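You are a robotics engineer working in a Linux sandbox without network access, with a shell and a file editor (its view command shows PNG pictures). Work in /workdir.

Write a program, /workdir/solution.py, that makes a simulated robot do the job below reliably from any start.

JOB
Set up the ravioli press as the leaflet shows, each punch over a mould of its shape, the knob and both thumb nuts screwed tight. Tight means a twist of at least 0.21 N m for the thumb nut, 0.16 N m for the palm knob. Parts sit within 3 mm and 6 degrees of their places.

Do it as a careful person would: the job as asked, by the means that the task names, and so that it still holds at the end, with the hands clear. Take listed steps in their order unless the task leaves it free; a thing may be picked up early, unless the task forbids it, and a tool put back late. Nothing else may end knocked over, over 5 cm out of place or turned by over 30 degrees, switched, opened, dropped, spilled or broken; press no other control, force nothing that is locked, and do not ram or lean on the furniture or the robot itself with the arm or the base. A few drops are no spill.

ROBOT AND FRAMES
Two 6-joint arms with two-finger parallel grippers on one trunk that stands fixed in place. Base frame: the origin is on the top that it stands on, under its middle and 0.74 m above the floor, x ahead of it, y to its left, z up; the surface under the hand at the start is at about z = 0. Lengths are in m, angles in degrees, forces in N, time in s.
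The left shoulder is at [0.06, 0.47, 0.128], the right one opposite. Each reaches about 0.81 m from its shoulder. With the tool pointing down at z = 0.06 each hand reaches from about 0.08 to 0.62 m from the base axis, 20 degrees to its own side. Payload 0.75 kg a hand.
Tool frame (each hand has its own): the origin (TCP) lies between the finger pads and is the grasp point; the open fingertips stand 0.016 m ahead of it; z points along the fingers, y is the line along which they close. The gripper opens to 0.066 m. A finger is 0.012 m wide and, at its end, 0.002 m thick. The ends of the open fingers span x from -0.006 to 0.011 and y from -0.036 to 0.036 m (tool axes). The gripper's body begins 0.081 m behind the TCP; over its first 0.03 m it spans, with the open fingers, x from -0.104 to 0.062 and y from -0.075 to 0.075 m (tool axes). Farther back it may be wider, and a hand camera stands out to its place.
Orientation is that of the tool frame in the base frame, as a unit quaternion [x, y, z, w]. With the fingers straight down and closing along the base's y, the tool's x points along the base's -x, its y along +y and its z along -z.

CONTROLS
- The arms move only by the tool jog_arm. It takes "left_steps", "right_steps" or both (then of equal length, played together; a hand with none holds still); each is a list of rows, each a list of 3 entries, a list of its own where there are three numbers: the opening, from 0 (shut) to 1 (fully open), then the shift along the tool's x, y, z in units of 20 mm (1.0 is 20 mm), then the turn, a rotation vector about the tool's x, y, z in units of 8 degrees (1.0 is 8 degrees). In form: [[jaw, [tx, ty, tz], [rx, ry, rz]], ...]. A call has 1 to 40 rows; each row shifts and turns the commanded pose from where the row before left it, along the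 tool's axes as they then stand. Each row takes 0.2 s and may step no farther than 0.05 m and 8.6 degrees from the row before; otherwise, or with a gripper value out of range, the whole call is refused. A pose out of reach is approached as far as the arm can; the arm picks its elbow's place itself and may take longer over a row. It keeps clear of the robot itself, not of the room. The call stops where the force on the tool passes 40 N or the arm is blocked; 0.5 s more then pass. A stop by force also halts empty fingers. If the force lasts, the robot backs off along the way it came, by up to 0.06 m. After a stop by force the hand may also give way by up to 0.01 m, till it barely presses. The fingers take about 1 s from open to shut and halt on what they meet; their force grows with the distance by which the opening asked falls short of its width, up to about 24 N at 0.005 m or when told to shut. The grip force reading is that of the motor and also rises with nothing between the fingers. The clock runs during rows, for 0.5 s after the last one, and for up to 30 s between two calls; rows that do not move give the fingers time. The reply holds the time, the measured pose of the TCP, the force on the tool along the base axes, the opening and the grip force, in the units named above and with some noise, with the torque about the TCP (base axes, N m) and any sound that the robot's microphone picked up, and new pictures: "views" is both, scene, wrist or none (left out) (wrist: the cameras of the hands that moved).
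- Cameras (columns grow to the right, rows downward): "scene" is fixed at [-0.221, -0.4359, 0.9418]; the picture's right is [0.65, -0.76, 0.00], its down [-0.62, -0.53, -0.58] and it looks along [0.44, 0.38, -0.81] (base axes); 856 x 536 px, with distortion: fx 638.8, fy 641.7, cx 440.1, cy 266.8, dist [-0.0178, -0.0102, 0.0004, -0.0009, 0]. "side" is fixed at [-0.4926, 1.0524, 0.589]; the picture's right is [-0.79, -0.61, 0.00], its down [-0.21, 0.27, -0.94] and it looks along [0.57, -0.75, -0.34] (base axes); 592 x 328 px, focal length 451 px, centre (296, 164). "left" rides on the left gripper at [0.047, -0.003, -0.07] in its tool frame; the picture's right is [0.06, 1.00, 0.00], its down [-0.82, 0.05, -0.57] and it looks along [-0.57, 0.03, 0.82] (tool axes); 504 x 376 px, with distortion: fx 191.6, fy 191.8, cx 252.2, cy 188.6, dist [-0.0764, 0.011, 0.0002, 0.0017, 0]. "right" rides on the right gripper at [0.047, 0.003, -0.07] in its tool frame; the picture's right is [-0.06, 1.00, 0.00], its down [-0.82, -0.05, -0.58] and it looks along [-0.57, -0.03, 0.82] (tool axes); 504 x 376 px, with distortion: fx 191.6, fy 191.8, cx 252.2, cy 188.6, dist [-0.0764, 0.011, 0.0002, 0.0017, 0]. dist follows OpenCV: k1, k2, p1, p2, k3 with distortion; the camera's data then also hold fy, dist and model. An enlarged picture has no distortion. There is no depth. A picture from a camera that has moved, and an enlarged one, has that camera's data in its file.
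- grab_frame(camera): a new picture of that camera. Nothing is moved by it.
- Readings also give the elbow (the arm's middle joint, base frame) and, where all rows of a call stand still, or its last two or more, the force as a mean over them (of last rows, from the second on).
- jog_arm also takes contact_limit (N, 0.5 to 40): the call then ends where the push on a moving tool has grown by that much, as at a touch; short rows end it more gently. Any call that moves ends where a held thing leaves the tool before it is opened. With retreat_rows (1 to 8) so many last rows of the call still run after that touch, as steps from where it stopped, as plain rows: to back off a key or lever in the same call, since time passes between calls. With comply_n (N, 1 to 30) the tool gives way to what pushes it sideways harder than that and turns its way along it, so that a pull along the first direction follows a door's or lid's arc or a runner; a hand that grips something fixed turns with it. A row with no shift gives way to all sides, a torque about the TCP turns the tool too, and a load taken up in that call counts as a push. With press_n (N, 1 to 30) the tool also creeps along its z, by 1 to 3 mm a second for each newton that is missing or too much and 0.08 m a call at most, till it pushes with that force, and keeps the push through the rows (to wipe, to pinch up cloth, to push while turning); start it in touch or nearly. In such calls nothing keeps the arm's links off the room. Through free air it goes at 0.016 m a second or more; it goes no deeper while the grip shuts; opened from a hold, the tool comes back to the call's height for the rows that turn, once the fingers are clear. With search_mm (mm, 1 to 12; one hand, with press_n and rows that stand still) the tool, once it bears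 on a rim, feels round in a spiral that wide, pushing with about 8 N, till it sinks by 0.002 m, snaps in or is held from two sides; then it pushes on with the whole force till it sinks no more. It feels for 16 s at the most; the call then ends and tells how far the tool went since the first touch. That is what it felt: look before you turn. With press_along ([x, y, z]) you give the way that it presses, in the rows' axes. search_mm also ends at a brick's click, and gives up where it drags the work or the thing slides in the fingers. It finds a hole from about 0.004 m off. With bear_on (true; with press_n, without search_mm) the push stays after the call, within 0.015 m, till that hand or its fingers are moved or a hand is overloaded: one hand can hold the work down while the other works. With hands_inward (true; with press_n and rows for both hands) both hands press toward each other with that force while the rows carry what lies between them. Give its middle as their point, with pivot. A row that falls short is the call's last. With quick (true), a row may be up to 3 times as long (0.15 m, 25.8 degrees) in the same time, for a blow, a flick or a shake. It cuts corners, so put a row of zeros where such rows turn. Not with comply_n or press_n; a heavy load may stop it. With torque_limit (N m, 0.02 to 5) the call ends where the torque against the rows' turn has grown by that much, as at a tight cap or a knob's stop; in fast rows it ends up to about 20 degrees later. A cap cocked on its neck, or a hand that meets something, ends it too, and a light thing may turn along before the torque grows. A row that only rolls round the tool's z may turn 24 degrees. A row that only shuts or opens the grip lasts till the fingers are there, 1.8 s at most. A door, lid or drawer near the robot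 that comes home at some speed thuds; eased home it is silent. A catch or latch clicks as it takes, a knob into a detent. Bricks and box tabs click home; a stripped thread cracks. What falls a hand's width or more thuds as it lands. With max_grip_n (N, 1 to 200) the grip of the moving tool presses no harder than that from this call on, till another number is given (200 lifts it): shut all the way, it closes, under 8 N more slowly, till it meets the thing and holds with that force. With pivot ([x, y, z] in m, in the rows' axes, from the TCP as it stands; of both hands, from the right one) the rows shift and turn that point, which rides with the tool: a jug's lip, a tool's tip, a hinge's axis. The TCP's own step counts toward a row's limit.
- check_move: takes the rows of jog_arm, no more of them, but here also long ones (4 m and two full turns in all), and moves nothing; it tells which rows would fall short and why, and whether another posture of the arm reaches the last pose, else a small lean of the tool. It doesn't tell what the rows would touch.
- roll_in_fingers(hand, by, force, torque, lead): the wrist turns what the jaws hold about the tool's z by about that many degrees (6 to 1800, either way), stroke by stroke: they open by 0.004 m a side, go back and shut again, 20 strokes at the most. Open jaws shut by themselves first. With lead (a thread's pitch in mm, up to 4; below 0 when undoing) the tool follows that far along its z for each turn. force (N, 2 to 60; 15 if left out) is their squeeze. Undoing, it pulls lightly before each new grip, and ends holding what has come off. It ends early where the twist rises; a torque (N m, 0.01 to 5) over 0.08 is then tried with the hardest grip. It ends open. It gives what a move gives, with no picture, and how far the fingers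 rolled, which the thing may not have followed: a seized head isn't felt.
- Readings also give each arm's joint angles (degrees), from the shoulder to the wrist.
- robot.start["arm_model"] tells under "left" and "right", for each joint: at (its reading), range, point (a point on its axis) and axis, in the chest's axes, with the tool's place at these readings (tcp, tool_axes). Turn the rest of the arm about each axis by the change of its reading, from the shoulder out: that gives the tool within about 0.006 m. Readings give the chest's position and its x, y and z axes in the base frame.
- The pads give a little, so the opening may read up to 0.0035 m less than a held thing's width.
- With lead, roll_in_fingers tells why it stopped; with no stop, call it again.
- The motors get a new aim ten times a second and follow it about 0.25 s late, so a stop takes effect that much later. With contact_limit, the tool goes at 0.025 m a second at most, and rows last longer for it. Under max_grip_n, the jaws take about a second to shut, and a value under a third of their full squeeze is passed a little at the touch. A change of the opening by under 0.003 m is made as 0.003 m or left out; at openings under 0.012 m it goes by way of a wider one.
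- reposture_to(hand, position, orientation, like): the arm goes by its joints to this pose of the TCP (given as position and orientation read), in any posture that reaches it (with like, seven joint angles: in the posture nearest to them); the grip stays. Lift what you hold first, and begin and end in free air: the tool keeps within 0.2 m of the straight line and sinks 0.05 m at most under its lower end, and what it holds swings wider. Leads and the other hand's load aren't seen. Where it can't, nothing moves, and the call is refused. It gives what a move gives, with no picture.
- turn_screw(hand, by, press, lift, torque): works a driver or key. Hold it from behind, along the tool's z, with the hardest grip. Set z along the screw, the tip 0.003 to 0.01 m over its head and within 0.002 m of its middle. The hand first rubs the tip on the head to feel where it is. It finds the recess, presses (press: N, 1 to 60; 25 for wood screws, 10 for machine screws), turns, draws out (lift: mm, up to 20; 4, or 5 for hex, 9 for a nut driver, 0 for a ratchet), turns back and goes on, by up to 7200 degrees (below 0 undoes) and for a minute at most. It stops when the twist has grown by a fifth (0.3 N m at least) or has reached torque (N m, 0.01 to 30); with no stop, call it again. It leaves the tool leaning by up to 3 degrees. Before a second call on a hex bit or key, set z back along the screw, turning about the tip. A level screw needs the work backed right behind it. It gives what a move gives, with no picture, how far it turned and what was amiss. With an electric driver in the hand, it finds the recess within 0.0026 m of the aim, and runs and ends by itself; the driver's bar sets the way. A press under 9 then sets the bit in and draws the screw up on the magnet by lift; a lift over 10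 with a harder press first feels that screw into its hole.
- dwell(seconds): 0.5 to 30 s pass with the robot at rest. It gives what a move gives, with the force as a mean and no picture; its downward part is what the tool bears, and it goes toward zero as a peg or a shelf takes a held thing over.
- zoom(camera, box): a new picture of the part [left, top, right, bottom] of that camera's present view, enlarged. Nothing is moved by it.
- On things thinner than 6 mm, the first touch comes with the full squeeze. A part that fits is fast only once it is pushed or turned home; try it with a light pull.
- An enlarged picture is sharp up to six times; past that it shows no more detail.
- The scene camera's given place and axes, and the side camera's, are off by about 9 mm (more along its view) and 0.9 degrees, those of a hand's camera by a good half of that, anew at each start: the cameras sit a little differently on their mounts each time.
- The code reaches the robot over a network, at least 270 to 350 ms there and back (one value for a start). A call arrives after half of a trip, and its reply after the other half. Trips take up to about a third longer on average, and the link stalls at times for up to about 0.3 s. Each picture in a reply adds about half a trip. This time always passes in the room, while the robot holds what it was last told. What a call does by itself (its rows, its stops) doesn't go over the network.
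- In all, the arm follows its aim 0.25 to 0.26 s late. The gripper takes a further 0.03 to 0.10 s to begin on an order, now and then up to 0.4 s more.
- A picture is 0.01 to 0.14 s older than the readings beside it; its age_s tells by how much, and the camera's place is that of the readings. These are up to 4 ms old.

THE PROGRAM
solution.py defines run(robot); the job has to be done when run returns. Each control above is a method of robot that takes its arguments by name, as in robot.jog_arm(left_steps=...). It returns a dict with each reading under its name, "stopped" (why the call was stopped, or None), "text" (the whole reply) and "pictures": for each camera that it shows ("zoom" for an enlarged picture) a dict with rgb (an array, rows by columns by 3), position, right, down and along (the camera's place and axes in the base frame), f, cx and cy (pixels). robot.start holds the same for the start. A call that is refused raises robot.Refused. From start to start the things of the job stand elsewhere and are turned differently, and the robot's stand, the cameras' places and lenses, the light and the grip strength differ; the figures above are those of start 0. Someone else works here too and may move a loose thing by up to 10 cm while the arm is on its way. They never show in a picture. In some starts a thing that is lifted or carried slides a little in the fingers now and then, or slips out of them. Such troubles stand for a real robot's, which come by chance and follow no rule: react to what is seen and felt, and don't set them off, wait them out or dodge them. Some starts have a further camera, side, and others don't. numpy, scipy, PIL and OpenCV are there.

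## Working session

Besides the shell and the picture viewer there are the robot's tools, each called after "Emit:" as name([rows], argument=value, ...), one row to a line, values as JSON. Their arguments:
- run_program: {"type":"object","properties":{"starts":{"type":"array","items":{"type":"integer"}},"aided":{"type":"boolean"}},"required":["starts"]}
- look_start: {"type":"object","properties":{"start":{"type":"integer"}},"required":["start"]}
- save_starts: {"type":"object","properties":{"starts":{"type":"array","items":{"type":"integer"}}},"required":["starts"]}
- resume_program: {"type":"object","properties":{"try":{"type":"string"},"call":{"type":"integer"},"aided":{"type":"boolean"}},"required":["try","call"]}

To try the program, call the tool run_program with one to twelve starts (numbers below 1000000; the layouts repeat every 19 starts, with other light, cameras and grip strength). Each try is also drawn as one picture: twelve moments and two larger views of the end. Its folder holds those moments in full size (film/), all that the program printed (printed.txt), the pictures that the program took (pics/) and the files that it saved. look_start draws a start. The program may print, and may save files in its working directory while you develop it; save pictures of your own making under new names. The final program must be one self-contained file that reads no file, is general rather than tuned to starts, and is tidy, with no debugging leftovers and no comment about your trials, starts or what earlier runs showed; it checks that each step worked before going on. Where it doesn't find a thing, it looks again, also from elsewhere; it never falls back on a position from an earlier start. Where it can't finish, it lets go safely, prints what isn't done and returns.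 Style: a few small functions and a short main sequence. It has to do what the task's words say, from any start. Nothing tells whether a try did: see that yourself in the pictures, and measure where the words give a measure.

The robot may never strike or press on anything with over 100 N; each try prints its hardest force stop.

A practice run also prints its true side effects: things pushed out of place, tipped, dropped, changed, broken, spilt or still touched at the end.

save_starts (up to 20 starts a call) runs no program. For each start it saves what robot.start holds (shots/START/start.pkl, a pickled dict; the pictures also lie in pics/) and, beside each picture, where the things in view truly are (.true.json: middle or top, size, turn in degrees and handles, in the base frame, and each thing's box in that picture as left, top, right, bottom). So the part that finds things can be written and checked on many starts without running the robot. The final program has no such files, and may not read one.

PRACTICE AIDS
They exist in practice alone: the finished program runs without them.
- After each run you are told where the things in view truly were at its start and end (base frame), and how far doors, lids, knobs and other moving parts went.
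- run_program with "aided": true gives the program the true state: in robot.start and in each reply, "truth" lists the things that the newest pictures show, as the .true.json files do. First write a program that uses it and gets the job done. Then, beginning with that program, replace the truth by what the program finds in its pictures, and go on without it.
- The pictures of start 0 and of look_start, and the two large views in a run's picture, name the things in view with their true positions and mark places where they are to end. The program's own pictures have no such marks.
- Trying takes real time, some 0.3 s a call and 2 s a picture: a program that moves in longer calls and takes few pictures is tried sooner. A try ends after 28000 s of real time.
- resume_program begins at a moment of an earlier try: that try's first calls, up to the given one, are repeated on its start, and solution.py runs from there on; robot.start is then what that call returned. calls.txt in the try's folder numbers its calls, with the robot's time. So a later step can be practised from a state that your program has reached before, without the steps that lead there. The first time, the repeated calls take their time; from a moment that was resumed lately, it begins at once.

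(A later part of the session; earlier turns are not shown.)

View /workdir/out/m0.png

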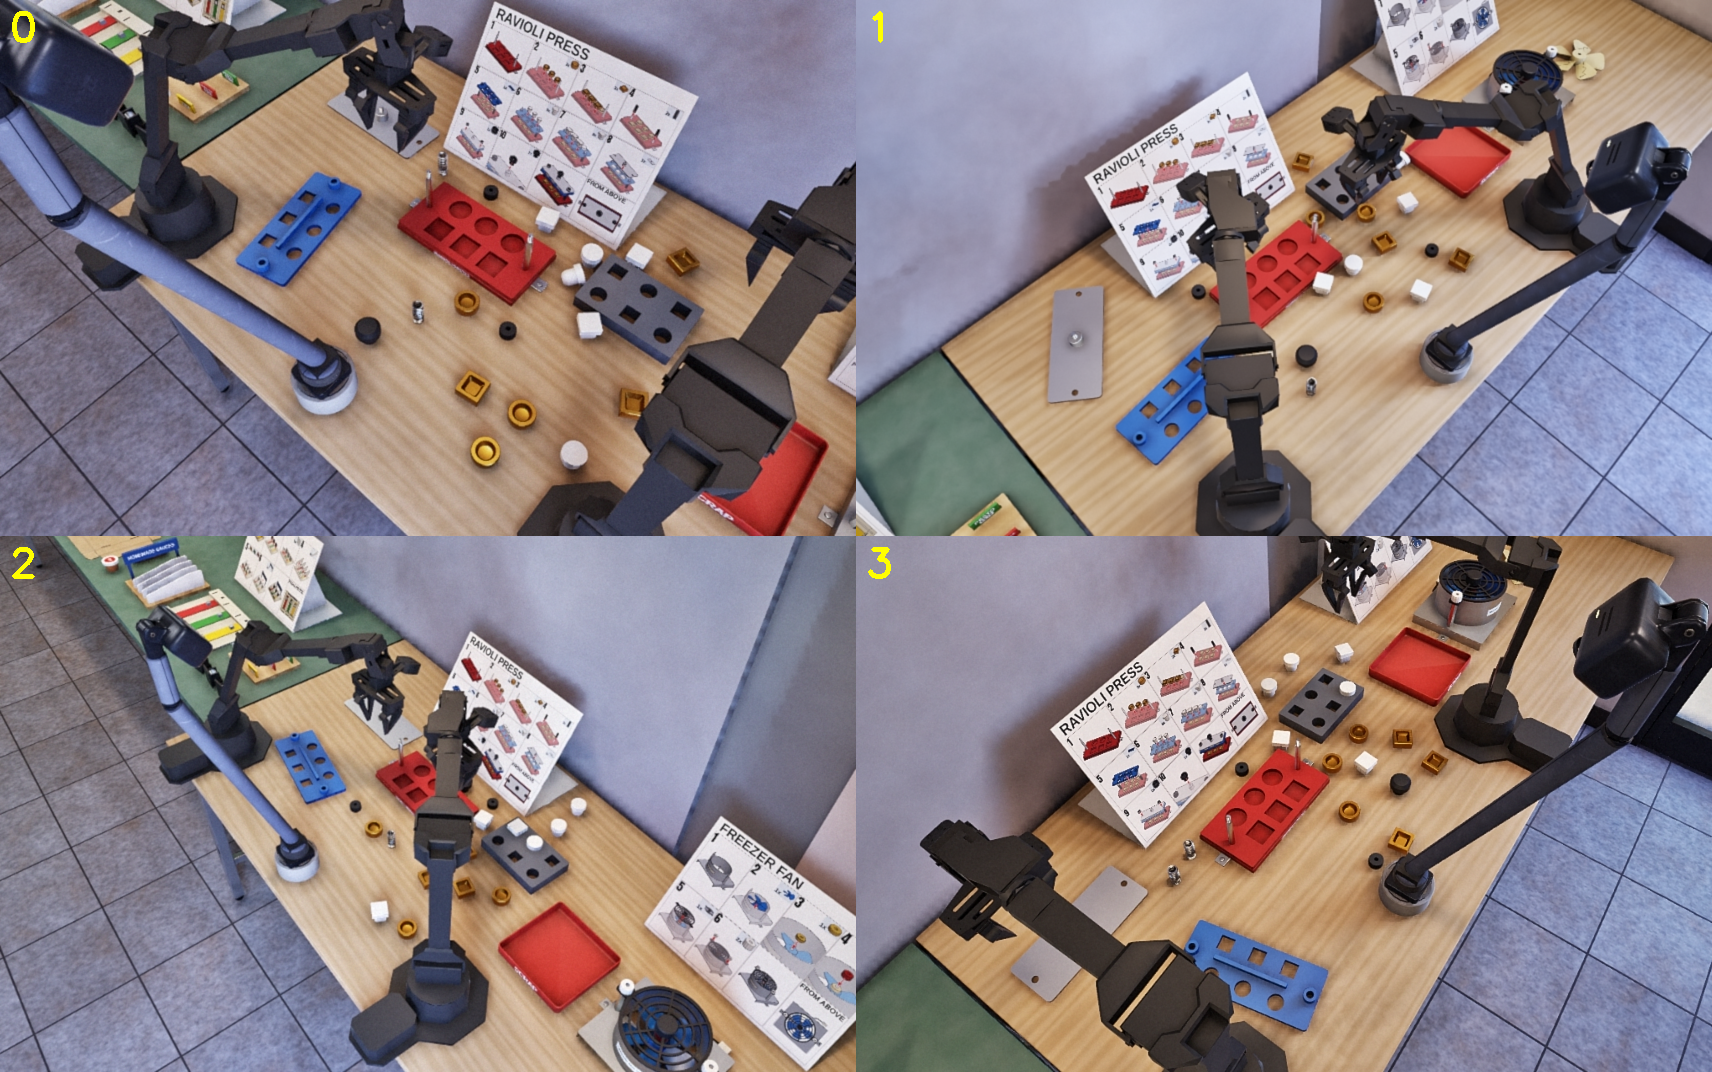

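View /workdir/out/m1.png

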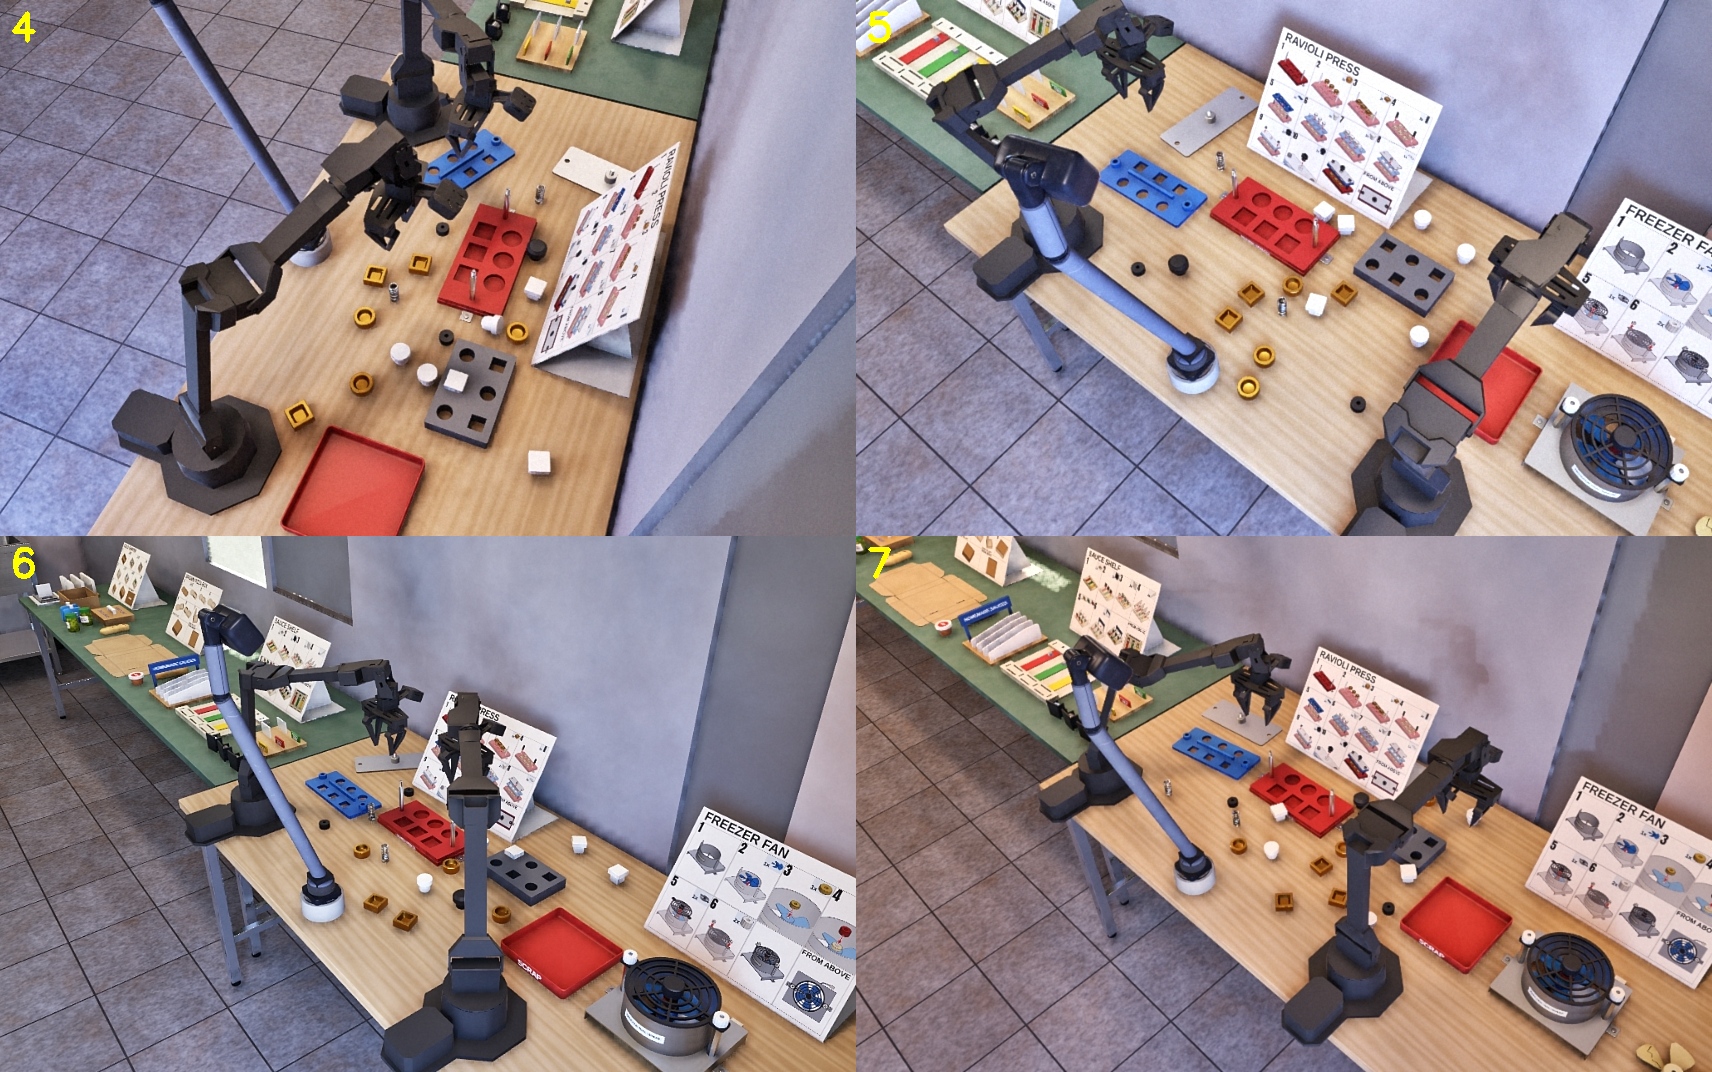

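View /workdir/out/m2.png

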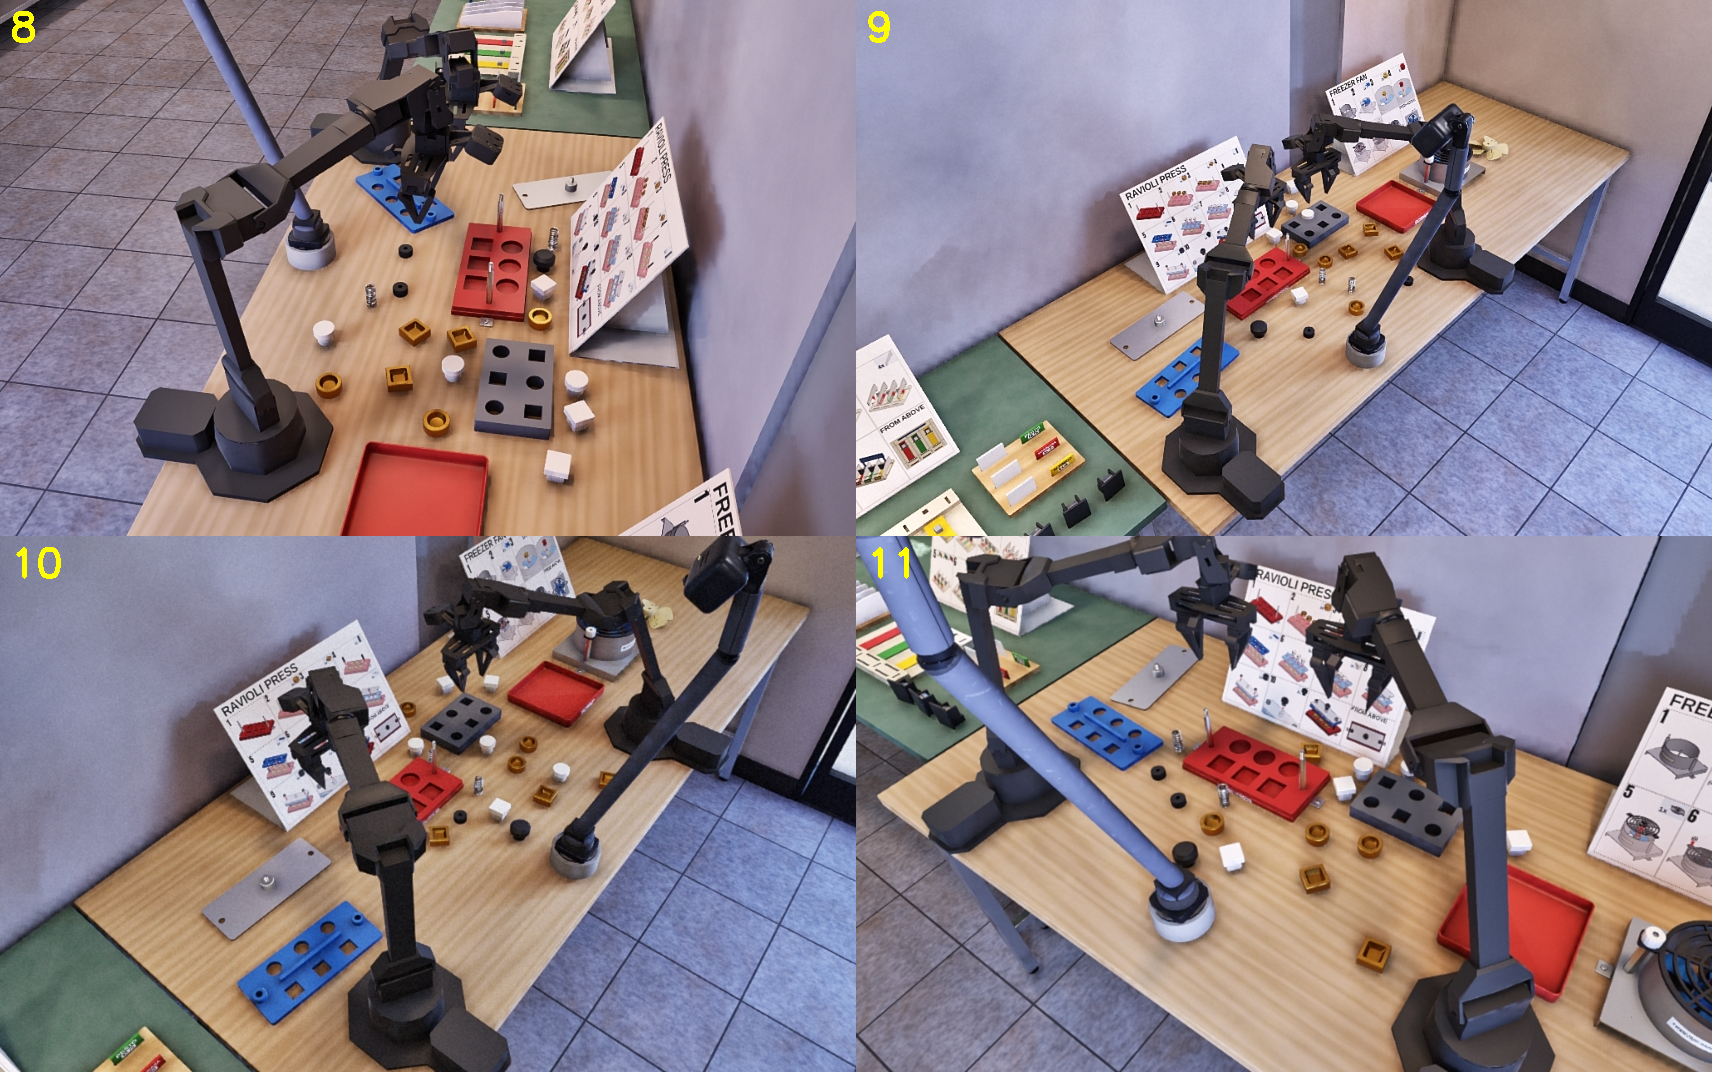

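View /workdir/out/m3.png

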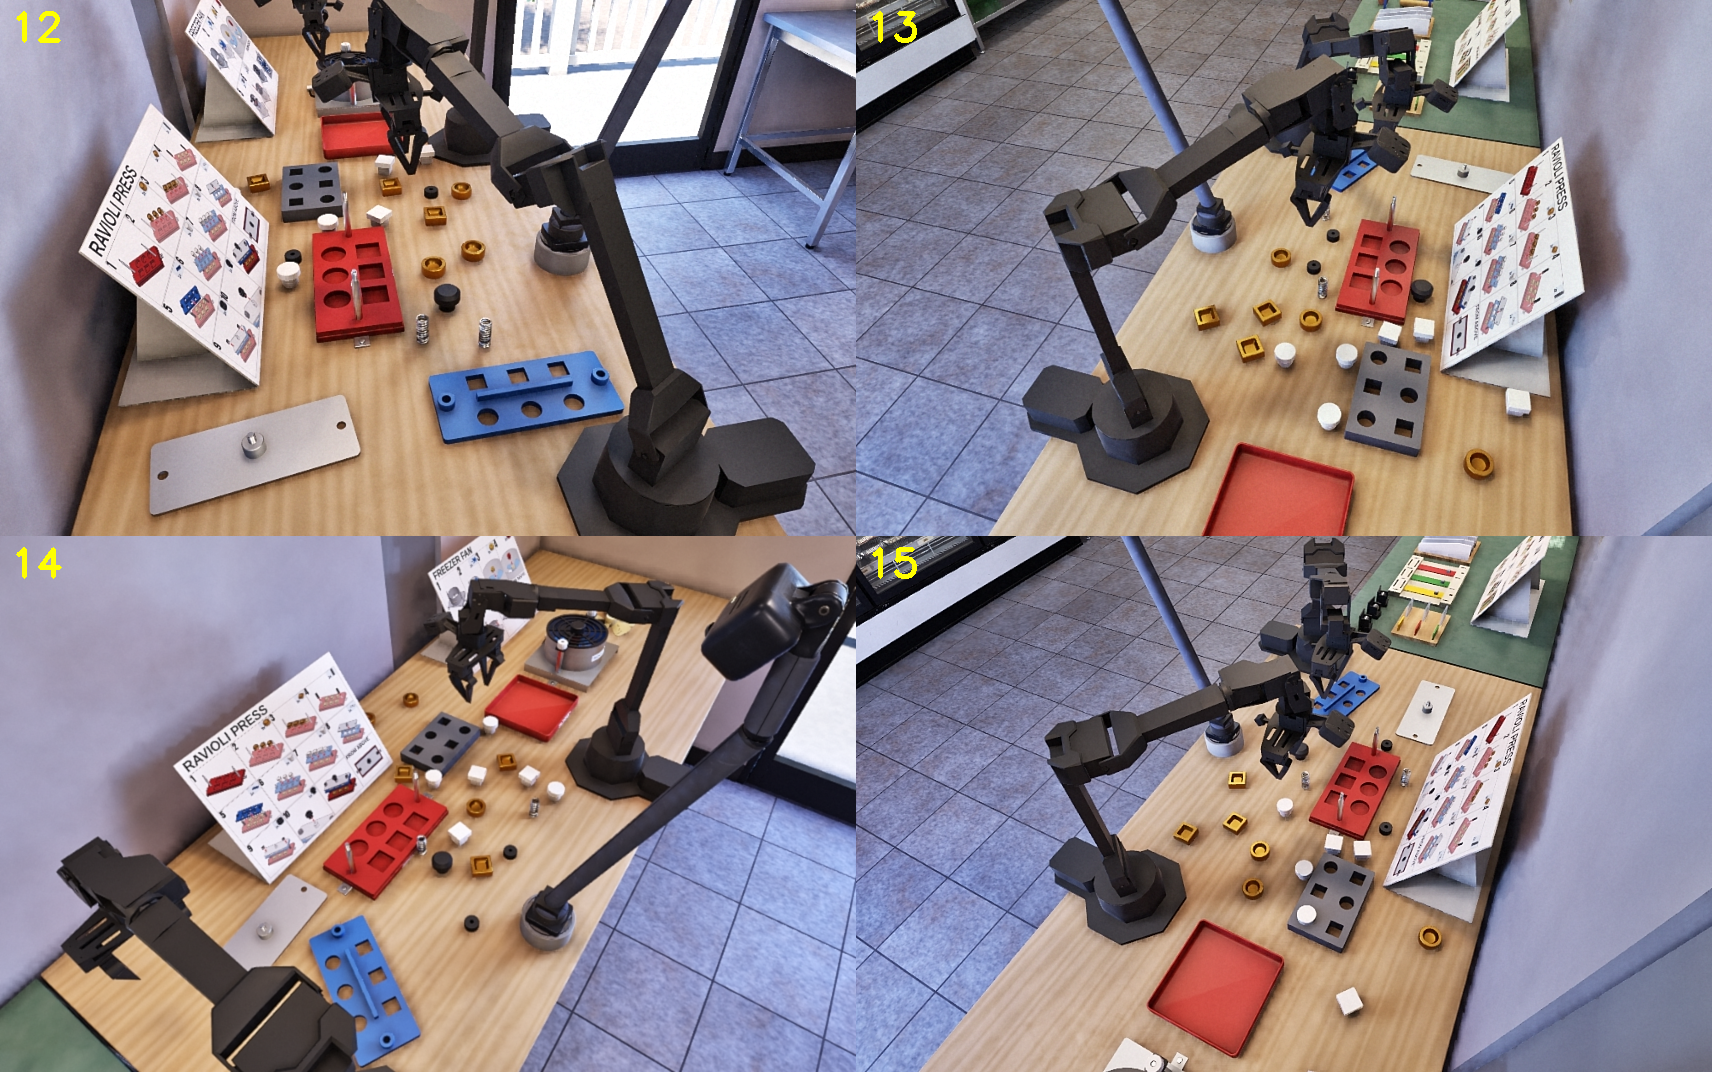

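View /workdir/out/m4.png

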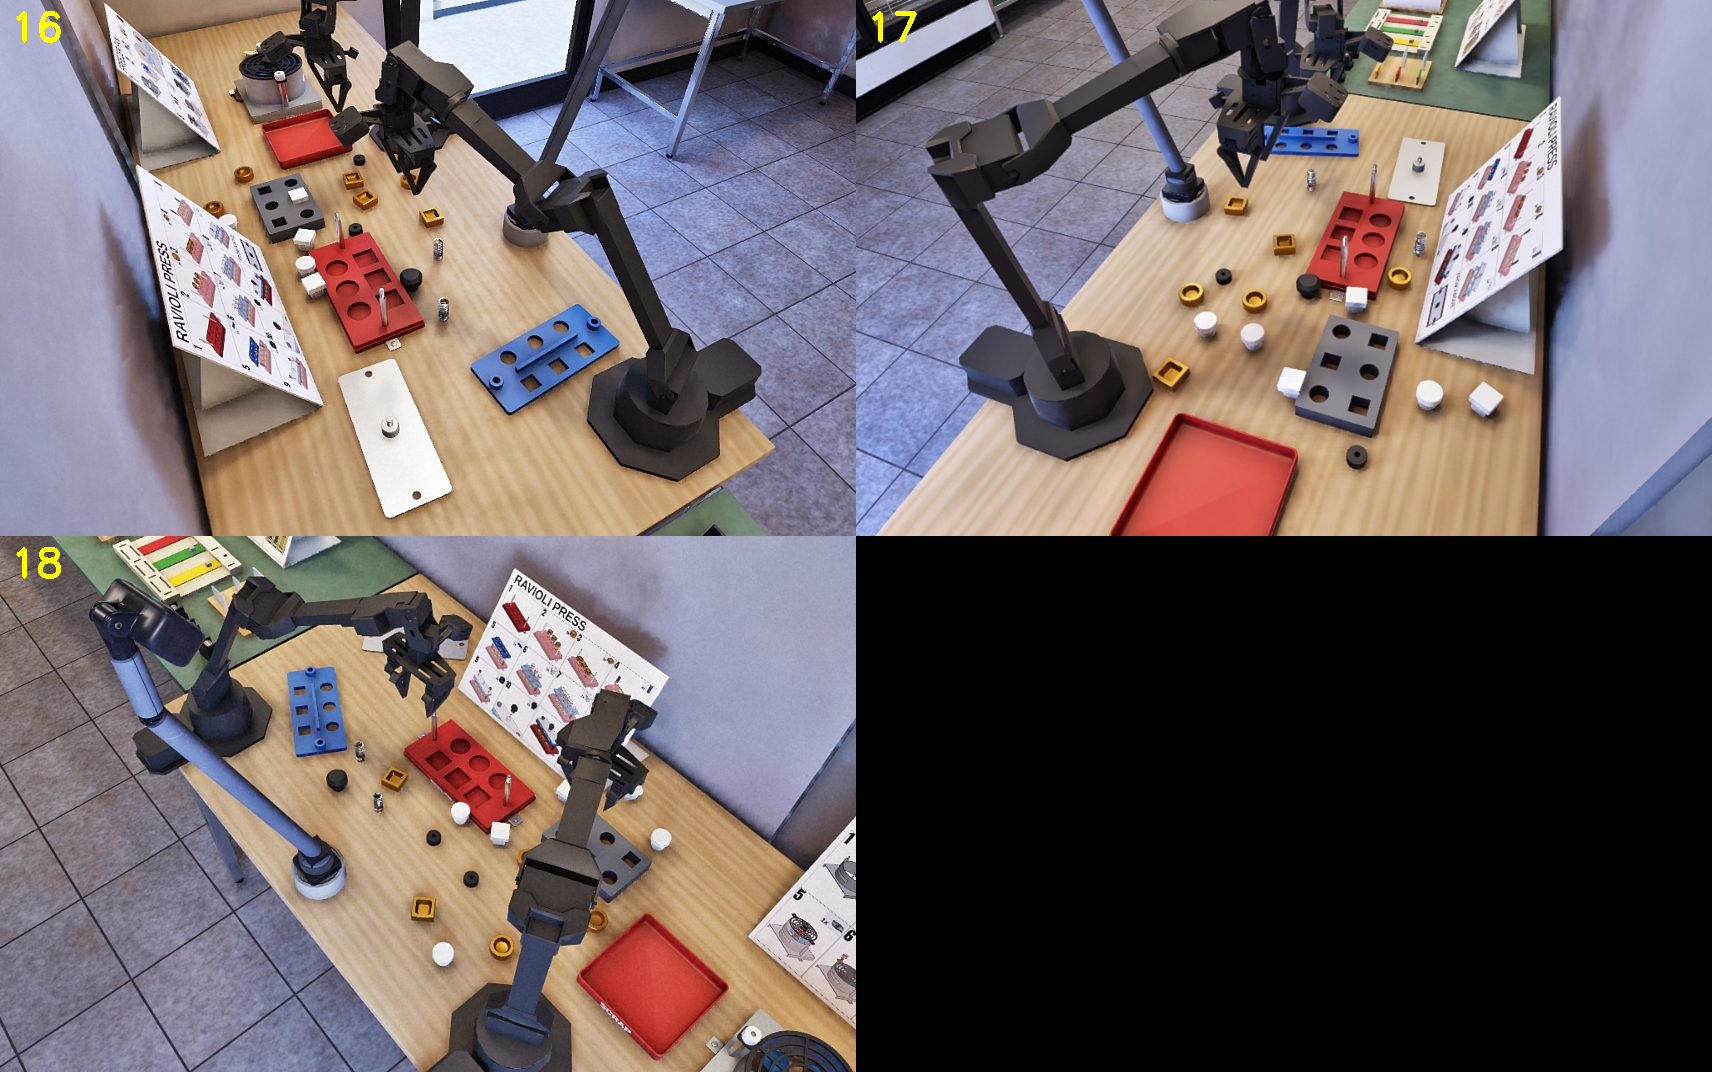

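```bash
cd /workdir; cat > solution.py <<'EOF'
import numpy as np, pickle, os, time
from scipy.spatial.transform import Rotation as Rot
LOG=[]
def pose(r,h):
    T=np.eye(4); T[:3,:3]=Rot.from_quat(r[h+'_orientation']).as_matrix(); T[:3,3]=r[h+'_position']; return T
def down(x,y,z,yaw=0,pitch=0):
    T=np.eye(4); T[:3,:3]=Rot.from_euler('z',yaw,degrees=True).as_matrix()@np.diag([-1.,1,-1])@Rot.from_euler('y',pitch,degrees=True).as_matrix(); T[:3,3]=x,y,z; return T
def rows(A,B,jaw,step=0.03,deg=8):
    rv=Rot.from_matrix(A[:3,:3].T@B[:3,:3]).as_rotvec(); d=B[:3,3]-A[:3,3]
    n=max(1,int(np.ceil(max(np.linalg.norm(d)/step,np.degrees(np.linalg.norm(rv))/deg))))
    R=A[:3,:3].copy(); out=[]
    for i in range(n):
        out.append([jaw,list(R.T@d/n/0.02),list(np.degrees(rv)/n/8)]); R=R@Rot.from_rotvec(rv/n).as_matrix()
    return out
def err(T,M):
    return np.round((M[:3,3]-T[:3,3])*1000,1), np.round(np.degrees(Rot.from_matrix(M[:3,:3]@T[:3,:3].T).as_rotvec()),2)
def run(robot):
    print(os.getcwd(), os.listdir('.'), os.cpu_count(), dir(robot))
    cmd={h:pose(robot.start,h) for h in ('left','right')}
    LOG.append(('start',None,robot.start))
    def go(h,T,jaw=1,views='none',**k):
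        t=time.time()
        r=robot.jog_arm(**{h+'_steps':rows(cmd[h],T,jaw,**k)},views=views); cmd[h]=T
        print(h,np.round(T[:3,3],3),*err(T,pose(r,h)),r['stopped'],r[h+'_ft_force'],r[h+'_joint angles'],r['clock'],round(time.time()-t,1))
        LOG.append((h,T,r))
        return r
    for i in range(3): r=go('right',cmd['right'])
    print(r['text'])
    go('left',down(.3,.4,.28))
    go('right',down(.36,-.1,.2,45))
    for i in range(2): r=go('right',cmd['right'])
    for i in range(6): go('right',down(.36+.001*(i+1),-.1,.2,45))
    for i in range(8): go('right',down(.366-.001*(i+1),-.1,.2,45))
    for i in range(8): go('right',down(.358,-.1,.2+.002*(i+1),45))
    for i in range(8): go('right',down(.358,-.1,.216-.002*(i+1),45))
    r=go('right',down(.38,0,.15,45),views='both')
    print(r['text'])
    r=robot.zoom(camera='right',box=[126,50,378,238]); LOG.append(('zoom',None,r)); print(r['text'])
    r=go('right',down(.38,0,.15,45),jaw=0,views='wrist')
    r=go('right',down(.38,0,.15,45),jaw=0.5,views='wrist')
    r=go('right',down(.42,0,.15,0),jaw=1,views='wrist')
    r=go('right',down(.38,0.05,.15,90),jaw=1,views='both')
    r=robot.grab_frame(camera='side'); LOG.append(('side',None,r)); print(r.keys())
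    r=robot.check_move(right_steps=[[1,[0,0,1],[0,0,10]],[1,[-20,0,1],[0,0,0]]]); print(r)
    pickle.dump(LOG,open('log.pkl','wb'))
EOF
```

```text
(no output)
```

Emit:
run_program(starts=[0], aided=true)

```text
start 0: the program ran to its end; ended at 54 s after 45 calls; force stops 0; side effects: none; picture: runs/003_start0/film.png
truly, at the start (base frame, m): round mould middle [0.262, -0.076, 0.01], turned -132.0 degrees; round punch middle [0.477, -0.188, 0.019], turned -117.0 degrees; round mould middle [0.076, -0.264, 0.01], turned -51.0 degrees; round punch middle [0.424, -0.185, 0.016], turned -11.0 degrees; round mould middle [0.16, -0.27, 0.01], turned 100.0 degrees; round punch middle [0.152, -0.368, 0.019], turned -117.0 degrees; square mould middle [0.145, -0.184, 0.01], turned 97.0 degrees; square punch middle [0.495, -0.08, 0.019], turned -165.0 degrees; square mould middle [0.585, -0.318, 0.01], turned -22.0 degrees; square punch middle [0.528, -0.255, 0.019], turned 3.0 degrees; square mould middle [0.287, -0.392, 0.01], turned 119.0 degrees; square punch middle [0.352, -0.264, 0.019], turned 42.0 degrees; punch carrier middle [0.194, 0.277, 0.011], turned -168.0 degrees; top plate middle [0.514, 0.37, 0.019], turned 88.0 degrees; coil spring middle [0.48, 0.166, 0.025], turned 175.0 degrees; coil spring middle [0.187, -0.031, 0.025], turned 147.0 degrees
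truly, at the end (base frame, m): round mould middle [0.262, -0.076, 0.01], turned -132.0 degrees; round punch middle [0.477, -0.188, 0.019], turned -117.0 degrees; round mould middle [0.076, -0.264, 0.01], turned -51.0 degrees; round punch middle [0.424, -0.185, 0.016], turned -11.0 degrees; round mould middle [0.16, -0.27, 0.01], turned 100.0 degrees; round punch middle [0.152, -0.368, 0.019], turned -117.0 degrees; square mould middle [0.145, -0.184, 0.01], turned 97.0 degrees; square punch middle [0.495, -0.08, 0.019], turned -165.0 degrees; square mould middle [0.585, -0.318, 0.01], turned -22.0 degrees; square punch middle [0.528, -0.255, 0.019], turned 3.0 degrees; square mould middle [0.287, -0.392, 0.01], turned 119.0 degrees; square punch middle [0.352, -0.264, 0.019], turned 42.0 degrees; punch carrier middle [0.194, 0.277, 0.011], turned -168.0 degrees; top plate middle [0.514, 0.37, 0.019], turned 88.0 degrees; coil spring middle [0.48, 0.166, 0.025], turned 175.0 degrees; coil spring middle [0.187, -0.031, 0.025], turned 147.0 degrees
no clear posture reaches the last pose from here)', 'right hand would fall short': 'row 2 (row 2: the arm is stretched; short by 0.365 m and 0.0 degrees; no clear posture reaches the last pose from here)', 'truth': [{'name': 'round mould', 'centre': [0.262, -0.076, 0.01], 'size': [0.044, 0.044, 0.02], 'yaw': -132.0, 'tilt': 0, 'foot_top_z': [0.0, 0.02]}, {'name': 'round punch', 'centre': [0.477, -0.188, 0.019], 'size': [0.038, 0.038, 0.038], 'yaw': -117.0, 'tilt': 0, 'foot_top_z': [0.0, 0.038]}, {'name': 'round mould', 'centre': [0.076, -0.264, 0.01], 'size': [0.044, 0.044, 0.02], 'yaw': -51.0, 'tilt': 0, 'foot_top_z': [0.0, 0.02]}, {'name': 'round punch', 'centre': [0.424, -0.185, 0.016], 'size': [0.038, 0.038, 0.038], 'yaw':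 -11.0, 'tilt': 74, 'foot_top_z': [-0.01, 0.042]}, {'name': 'round mould', 'centre': [0.16, -0.27, 0.01], 'size': [0.044, 0.044, 0.02], 'yaw': 100.0, 'tilt': 0, 'foot_top_z': [0.0, 0.02]}, {'name': 'round punch', 'centre': [0.152, -0.368, 0.019], 'size': [0.038, 0.038, 0.038], 'yaw': -117.0, 'tilt': 0, 'foot_top_z': [0.0, 0.038]}, {'name': 'square mould', 'centre': [0.145, -0.184, 0.01], 'size': [0.042, 0.042, 0.02], 'yaw': 97.0, 'tilt': 0, 'foot_top_z': [0.0, 0.02]}, {'name': 'square punch', 'centre': [0.495, -0.08, 0.019], 'size': [0.036, 0.036, 0.038], 'yaw': -165.0, 'tilt': 0, 'foot_top_z': [0.0, 0.038]}, {'name': 'square mould', 'centre': [0.585, -0.318, 0.01], 'size': [0.042, 0.042, 0.02], 'yaw': -22.0, 'tilt': 0, 'foot_top_z': [0.0, 0.02]}, {'name': 'square punch', 'centre': [0.528, -0.255, 0.019], 'size': [0.036, 0.036, 0.038], 'yaw': 3.0, 'tilt': 0, 'foot_top_z': [0.0, 0.038]}, {'name': 'square mould', 'centre': [0.287, -0.392, 0.01], 'size': [0.042, 0.042, 0.02], 'yaw': 119.0, 'tilt': 0, 'foot_top_z': [0.0, 0.02]}, {'name': 'square punch', 'centre': [0.352, -0.264, 0.019], 'size': [0.036, 0.036, 0.038], 'yaw': 42.0, 'tilt': 0, 'foot_top_z': [0.0, 0.038]}, {'name': 'punch carrier', 'centre': [0.194, 0.277, 0.011], 'size': [0.256, 0.112, 0.022], 'yaw': -168.0, 'tilt': 0, 'foot_top_z': [0.0, 0.022]}, {'name': 'top plate', 'centre': [0.514, 0.37, 0.019], 'size': [0.256, 0.104, 0.037], 'yaw': 88.0, 'tilt': 0, 'foot_top_z': [0.0, 0.037]}, {'name': 'coil spring', 'centre': [0.48, 0.166, 0.025], 'size': [0.019, 0.019, 0.05], 'yaw': 175.0, 'tilt': 0, 'foot_top_z': [0.0, 0.05]}, {'name': 'coil spring', 'centre': [0.187, -0.031, 0.025], 'size': [0.019, 0.019, 0.05], 'yaw': 147.0, 'tilt': 0, 'foot_top_z': [0.0, 0.05]}], 'pictures': {}}
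```

```bash
cd /workdir; ls runs; d=$(ls -d runs/* | tail -1); ls $d $d/pics; cut -c1-260 $d/printed.txt
```

```text
002_start0
003_start0
runs/003_start0:
calls.txt
film
film.png
log.pkl
pics
printed.txt
solution.py

runs/003_start0/pics:
000_left.json
000_left.png
000_right.json
000_right.png
000_scene.json
000_scene.png
000_side.json
000_side.png
045_right.json
045_right.png
045_scene.json
045_scene.png
046_zoom.json
046_zoom.png
047_right.json
047_right.png
048_right.json
048_right.png
049_right.json
049_right.png
051_right.json
051_right.png
051_scene.json
051_scene.png
052_side.json
052_side.png
/workdir/runs/003_start0 ['.link', 'solution.py', 'printed.txt', 'pics'] 2 ['Refused', '__class__', '__copy__', '__deepcopy__', '__delattr__', '__dict__', '__dir__', '__doc__', '__eq__', '__firstlineno__', '__format__', '__ge__', '__getattr__', '__getattribute
right [ 0.396 -0.47   0.279] [0.  0.2 0. ] [ 0.11  0.   -0.  ] None [3.6, 0.6, 3.7] [-0.2, -3.2, 0.0, 84.1, 0.2, 99.9, -0.2] 0.9 0.5
right [ 0.396 -0.47   0.279] [0.  0.2 0. ] [ 0.11  0.   -0.  ] None [3.0, 0.2, 3.3] [-0.2, -3.2, 0.0, 84.1, 0.2, 99.9, -0.2] 1.9 0.5
right [ 0.396 -0.47   0.279] [0.  0.2 0. ] [ 0.11  0.   -0.  ] None [3.5, 1.0, 3.6] [-0.2, -3.2, 0.0, 84.1, 0.2, 99.9, -0.2] 2.9 0.5
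clock: 2.9
left_position: [0.2746, 0.0944, 0.2846]
left_orientation: [-0.001, 1.0, 0.007, -0.003]
left_ft_force: [-4.2, 9.4, -8.9]
left_mean force: [-4.66, 9.81, -8.55]
left_wrist_torque: [-0.29, -0.15, -0.06]
left_gripper_width: 0.0659
left_gripper_force: 0.0
left_joint angles: [60.3, 18.0, 0.0, 54.7, -0.1, 108.2, 60.3]
left_elbow: [0.1339, 0.34, 0.395]
right_position: [0.3962, -0.47, 0.2786]
right_orientation: [-0.001, 1.0, 0.002, -0.006]
right_ft_force: [3.5, 1.0, 3.6]
right_mean force: [3.36, 0.45, 3.07]
right_wrist_torque: [-0.05, 0.27, -0.03]
right_gripper_width: 0.0659
right_gripper_force: 0.0
right_joint angles: [-0.2, -3.2, 0.0, 84.1, 0.2, 99.9, -0.2]
right_elbow: [0.103, -0.47, 0.4309]
right joints allow a turn about the tool's z of: [170.0, -170.0]
chest position: [0.0002, 0.0, 0.1279]
chest axes: [[1.0, 0.0, 0.0], [0.0, 1.0, 0.0], [0.0, 0.0, 1.0]]
left [0.3  0.4  0.28] [ 3.4 -2.1 -2.5] [-0.34  0.69  0.  ] None [8.2, -3.7, 7.1] [16.1, -18.8, 0.0, 100.0, 0.5, 99.5, 16.1] 5.9 1.6
right [ 0.36 -0.1   0.2 ] [-0.1 -3.6  0.6] [-0.34 -0.39 -0.33] None [-9.3, -11.5, -6.6] [50.9, 23.6, 0.0, 62.4, -0.5, 94.2, 6.2] 9.4 2.2
right [ 0.36 -0.1   0.2 ] [-0.2 -2.6  0.5] [-0.44 -0.43 -0.33] None [-9.5, -11.9, -6.6] [51.0, 23.7, 0.0, 62.2, -0.6, 94.2, 6.2] 10.4 0.5
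right [ 0.36 -0.1   0.2 ] [-0.2 -2.6  0.5] [-0.44 -0.43 -0.33] None [-9.9, -12.5, -7.2] [51.0, 23.7, 0.0, 62.2, -0.6, 94.2, 6.2] 11.4 0.5
right [ 0.361 -0.1    0.2  ] [-0.4 -1.5 -0.4] [-0.44 -0.43 -0.33] None [-9.5, -12.2, -7.2] [51.0, 24.0, 0.0, 61.9, -0.6, 94.2, 6.2] 12.5 0.9
right [ 0.362 -0.1    0.2  ] [-1.2 -1.2 -0.4] [-0.44 -0.43 -0.23] None [-9.2, -12.4, -6.6] [51.0, 24.1, 0.0, 61.8, -0.6, 94.2, 6.1] 13.5 0.6
right [ 0.363 -0.1    0.2  ] [-2.2 -1.2 -0.5] [-0.44 -0.43 -0.08] None [-8.4, -9.6, -4.8] [51.0, 24.1, 0.0, 61.8, -0.6, 94.2, 6.0] 14.5 0.6
right [ 0.364 -0.1    0.2  ] [-2.1 -1.1 -1.7] [-0.49 -0.33 -0.08] None [-11.2, -11.9, -6.8] [50.9, 24.3, 0.0, 61.6, -0.6, 94.2, 5.9] 15.5 0.6
right [ 0.365 -0.1    0.2  ] [-1.8 -1.5 -1.6] [-0.44 -0.43 -0.08] None [-9.5, -11.5, -6.7] [50.8, 24.5, 0.0, 61.4, -0.6, 94.2, 5.8] 16.5 0.5
right [ 0.366 -0.1    0.2  ] [-0.6 -0.7 -1.5] [-0.44 -0.43 -0.08] None [-9.6, -11.6, -8.0] [50.6, 24.9, 0.0, 60.7, -0.6, 94.5, 5.6] 17.5 1.0
right [ 0.365 -0.1    0.2  ] [ 0.4 -0.7 -1.5] [-0.44 -0.43 -0.08] None [-0.6, -1.1, 1.5] [50.6, 24.9, 0.0, 60.7, -0.6, 94.5, 5.6] 18.5 0.5
right [ 0.364 -0.1    0.2  ] [ 1.4 -0.7 -1.5] [-0.44 -0.43 -0.08] None [-1.9, -1.8, 0.0] [50.6, 24.9, 0.0, 60.7, -0.6, 94.5, 5.6] 19.5 0.5
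right [ 0.363 -0.1    0.2  ] [ 2.4 -0.7 -1.5] [-0.44 -0.43 -0.08] None [-0.7, -2.2, -0.3] [50.6, 24.9, 0.0, 60.7, -0.6, 94.5, 5.6] 20.5 0.5
right [ 0.362 -0.1    0.2  ] [ 2.8  0.  -1.7] [-0.44 -0.43  0.03] None [3.9, 3.4, 4.6] [50.8, 24.9, 0.0, 60.7, -0.6, 94.5, 5.7] 21.5 0.5
right [ 0.361 -0.1    0.2  ] [ 2.7 -0.7 -3.4] [-0.64 -0.26  0.03] None [5.7, 4.8, 4.6] [50.8, 24.9, 0.0, 61.1, -0.6, 94.4, 5.8] 22.5 0.9
right [ 0.36 -0.1   0.2 ] [ 3.1 -1.  -3.9] [-0.78 -0.2   0.03] None [7.1, 8.2, 4.9] [50.9, 24.9, 0.0, 61.3, -0.7, 94.4, 5.8] 23.5 0.5
right [ 0.359 -0.1    0.2  ] [ 2.5 -0.3 -4.8] [-0.93 -0.14  0.03] None [7.3, 7.6, 4.6] [51.1, 24.9, 0.0, 61.4, -0.7, 94.4, 6.0] 24.5 0.5
right [ 0.358 -0.1    0.2  ] [ 2.7 -0.5 -6.1] [-1.13  0.03  0.03] None [8.0, 9.0, 5.4] [51.1, 24.8, 0.0, 61.7, -0.7, 94.4, 6.1] 25.5 0.5
right [ 0.358 -0.1    0.202] [ 1.7  0.1 -9. ] [-1.28  0.09  0.03] None [2.3, 3.2, -0.1] [51.2, 24.9, 0.0, 61.8, -0.7, 94.3, 6.1] 26.5 0.5
right [ 0.358 -0.1    0.204] [  0.9  -1.  -11. ] [-1.51  0.36  0.03] None [-5.0, -6.2, -6.7] [51.2, 24.9, 0.0, 61.8, -0.7, 94.7, 6.1] 27.5 0.8
right [ 0.358 -0.1    0.206] [  1.   -1.2 -12. ] [-1.51  0.36  0.03] None [-5.4, -6.4, -6.2] [51.3, 24.9, 0.0, 61.6, -0.7, 95.0, 6.2] 28.5 0.5
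right [ 0.358 -0.1    0.208] [  1.2  -1.2 -11.9] [-1.37  0.3   0.03] None [-7.0, -6.1, -6.9] [51.3, 24.9, 0.0, 61.2, -0.7, 95.3, 6.2] 29.5 0.5
right [ 0.358 -0.1    0.21 ] [  1.1  -0.9 -10. ] [-1.28  0.09  0.03] None [-6.3, -7.9, -6.3] [51.3, 24.9, 0.0, 60.5, -0.7, 95.8, 6.2] 30.5 0.5
right [ 0.358 -0.1    0.212] [  1.   -1.2 -10.6] [-1.32  0.2   0.03] None [-5.7, -7.2, -7.1] [51.3, 24.9, 0.0, 60.2, -0.7, 96.2, 6.2] 31.5 0.5
right [ 0.358 -0.1    0.214] [  0.6  -1.1 -10.6] [-1.32  0.2   0.03] None [-5.4, -6.5, -7.1] [51.3, 24.9, 0.0, 59.8, -0.7, 96.5, 6.2] 32.5 0.5
right [ 0.358 -0.1    0.216] [  0.6  -1.1 -10.8] [-1.32  0.2   0.03] None [-5.7, -7.4, -6.2] [51.3, 24.9, 0.0, 59.4, -0.7, 96.9, 6.2] 33.5 0.8
right [ 0.358 -0.1    0.214] [ 0.7 -1.1 -8.7] [-1.32  0.2   0.03] None [3.3, 3.5, 2.3] [51.3, 24.9, 0.0, 59.4, -0.7, 96.9, 6.2] 34.5 0.5
right [ 0.358 -0.1    0.212] [ 1.4 -0.1 -7.2] [-1.13  0.03  0.03] None [6.0, 8.2, 5.6] [51.3, 24.9, 0.0, 59.5, -0.7, 96.5, 6.2] 35.5 0.5
right [ 0.358 -0.1    0.21 ] [ 1.4  0.  -8.1] [-1.13  0.03  0.03] None [8.6, 8.6, 5.0] [51.3, 24.9, 0.0, 60.0, -0.7, 96.0, 6.2] 36.5 0.5
right [ 0.358 -0.1    0.208] [ 1.5  0.  -7.8] [-1.13  0.03  0.03] None [7.7, 9.3, 6.2] [51.3, 24.9, 0.0, 60.4, -0.7, 95.6, 6.2] 37.5 0.5
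right [ 0.358 -0.1    0.206] [ 1.5  0.  -8. ] [-1.13  0.03  0.03] None [7.8, 9.1, 5.6] [51.3, 24.9, 0.0, 60.9, -0.7, 95.3, 6.2] 38.6 0.9
right [ 0.358 -0.1    0.204] [ 1.7  0.2 -6. ] [-1.13  0.03  0.03] None [6.1, 6.9, 4.3] [51.3, 24.9, 0.0, 60.9, -0.7, 95.2, 6.2] 39.6 0.5
right [ 0.358 -0.1    0.202] [ 1.5  0.6 -6.8] [-1.13  0.03  0.03] None [7.2, 8.9, 4.9] [51.3, 24.9, 0.0, 61.4, -0.7, 94.6, 6.2] 40.6 0.5
right [ 0.358 -0.1    0.2  ] [ 1.8  1.3 -6.3] [-0.98 -0.03  0.03] None [6.4, 6.4, 5.2] [51.4, 24.8, 0.0, 61.6, -0.7, 94.2, 6.3] 41.6 0.5
right [0.38 0.   0.15] [  1.1 -10.4  -0.2] [-0.89 -0.24  0.03] None [-6.9, -10.0, -1.9] [55.3, 54.1, 0.0, 17.6, -0.7, 108.9, 10.0] 43.2 1.9
clock: 43.2
left_position: [0.3032, 0.3988, 0.2774]
left_orientation: [-0.001, 1.0, -0.003, -0.006]
left_ft_force: [8.0, -2.9, 6.8]
left_wrist_torque: [0.12, 0.3, 0.06]
left_gripper_width: 0.0659
left_gripper_force: 0.0
left_joint angles: [15.9, -18.9, 0.0, 100.1, 0.6, 99.5, 16.0]
left_elbow: [0.0211, 0.4809, 0.4311]
right_position: [0.3811, -0.0104, 0.1498]
right_orientation: [-0.383, 0.924, -0.008, -0.001]
right_ft_force: [-6.9, -10.0, -1.9]
right_wrist_torque: [0.05, 0.05, -0.01]
right_gripper_width: 0.0659
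right_gripper_force: 0.0
right_joint angles: [55.3, 54.1, 0.0, 17.6, -0.7, 108.9, 10.0]
right_elbow: [0.2181, -0.242, 0.2561]
right hand out of reach, approached as far as the arm can: row 4 (row 4: the arm is stretched; short by 0.011 m and 0.0 degrees)
right joints allow a turn about the tool's z of: [160.0, -180.0]
chest position: [0.0002, 0.0, 0.1279]
chest axes: [[1.0, 0.0, 0.0], [0.0, 1.0, 0.0], [0.0, 0.0, 1.0]]
1.86 times; it has an f, cx and cy of its own
right [0.38 0.   0.15] [ 0.7 -8.8 -3.9] [-1.04 -0.18  0.18] None [4.4, 6.5, 2.4] [55.4, 54.6, 0.0, 17.4, -0.8, 108.8, 10.0] 45.8 1.6
right [0.38 0.   0.15] [ 0.9 -8.8 -5.1] [-1.04 -0.18  0.18] None [4.0, 6.4, 2.6] [55.4, 54.6, 0.0, 17.7, -0.8, 108.5, 10.0] 47.4 1.1
right [0.42 0.   0.15] [-37.5  -9.5  -6. ] [-1.05  0.23 41.33] None [-5.5, -5.0, -2.4] [55.3, 54.7, 0.0, 17.6, -0.8, 108.5, 13.7] 49.0 1.3
right [0.38 0.05 0.15] [-60.1 -49.4 -18.8] [-2.4   1.08 40.55] None [10.9, 19.2, 4.5] [61.5, 42.5, 0.0, 43.3, -1.1, 96.5, -69.3] 52.4 3.3
dict_keys(['stopped', 'text', 'taken', 'truth', 'pictures'])
{'stopped': None, 'text': 'right hand would fall short: row 2 (row 2: the arm is stretched; short by 0.365 m and 0.0 degrees; no clear posture reaches the last pose from here)', 'right hand would fall short': 'row 2 (row 2: the arm is stretched; short by 0.365
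```

```bash
cd /workdir; d=runs/003_start0; cat $d/pics/045_right.json; echo; cat $d/pics/046_zoom.json; echo; cat runs/002_start0/pics/006_zoom.json; cat > dev/tile.py <<'EOF'
import sys, cv2, numpy as np
def tile(ims,cols,w=None):
    if w: ims=[cv2.resize(i,(w,int(i.shape[0]*w/i.shape[1])),interpolation=cv2.INTER_AREA if w<i.shape[1] else cv2.INTER_CUBIC) for i in ims]
    H=max(i.shape[0] for i in ims); W=max(i.shape[1] for i in ims)
    rows=-(-len(ims)//cols); out=np.zeros((rows*H,cols*W,3),np.uint8)
    for k,i in enumerate(ims): out[k//cols*H:k//cols*H+i.shape[0],k%cols*W:k%cols*W+i.shape[1]]=i
    return out
if __name__=='__main__':
    cols=int(sys.argv[1]); w=int(sys.argv[2]); ims=[]
    for f in sys.argv[3:]:
        i=cv2.imread(f); cv2.putText(i,f.split('/')[-1][:-4],(4,i.shape[0]-6),0,.55,(0,255,255),1); ims.append(i)
    cv2.imwrite('/workdir/out/t.png',tile(ims,cols,w))
EOF
python dev/tile.py 3 504 $d/pics/045_right.png $d/pics/046_zoom.png $d/pics/047_right.png $d/pics/048_right.png $d/pics/051_right.png $d/pics/045_scene.png
```

```text
{"position": [0.3434, -0.0419, 0.2201], "right": [-0.6634, 0.7481, -0.0145], "down": [0.6099, 0.5519, 0.5686], "along": [0.4334, 0.3684, -0.8225], "f": 191.6, "cx": 252.2, "cy": 188.6, "fy": 191.8, "dist": [-0.0764, 0.011, 0.0002, 0.0017, 0], "model": "radial", "age_s": 0.04}
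{"position": [0.3437, -0.0415, 0.2229], "right": [-0.6635, 0.7482, -0.0116], "down": [0.6059, 0.5462, 0.5784], "along": [0.439, 0.3767, -0.8157], "f": 355.8, "cx": 253.8, "cy": 279.3, "age_s": 0.039}
{"position": [-0.221, -0.4359, 0.9418], "right": [0.6528, -0.7576, 0.0], "down": [-0.6154, -0.5303, -0.5832], "along": [0.4418, 0.3807, -0.8124], "f": 2292.3, "cx": 284.2, "cy": 382.1, "age_s": 0.121}
```

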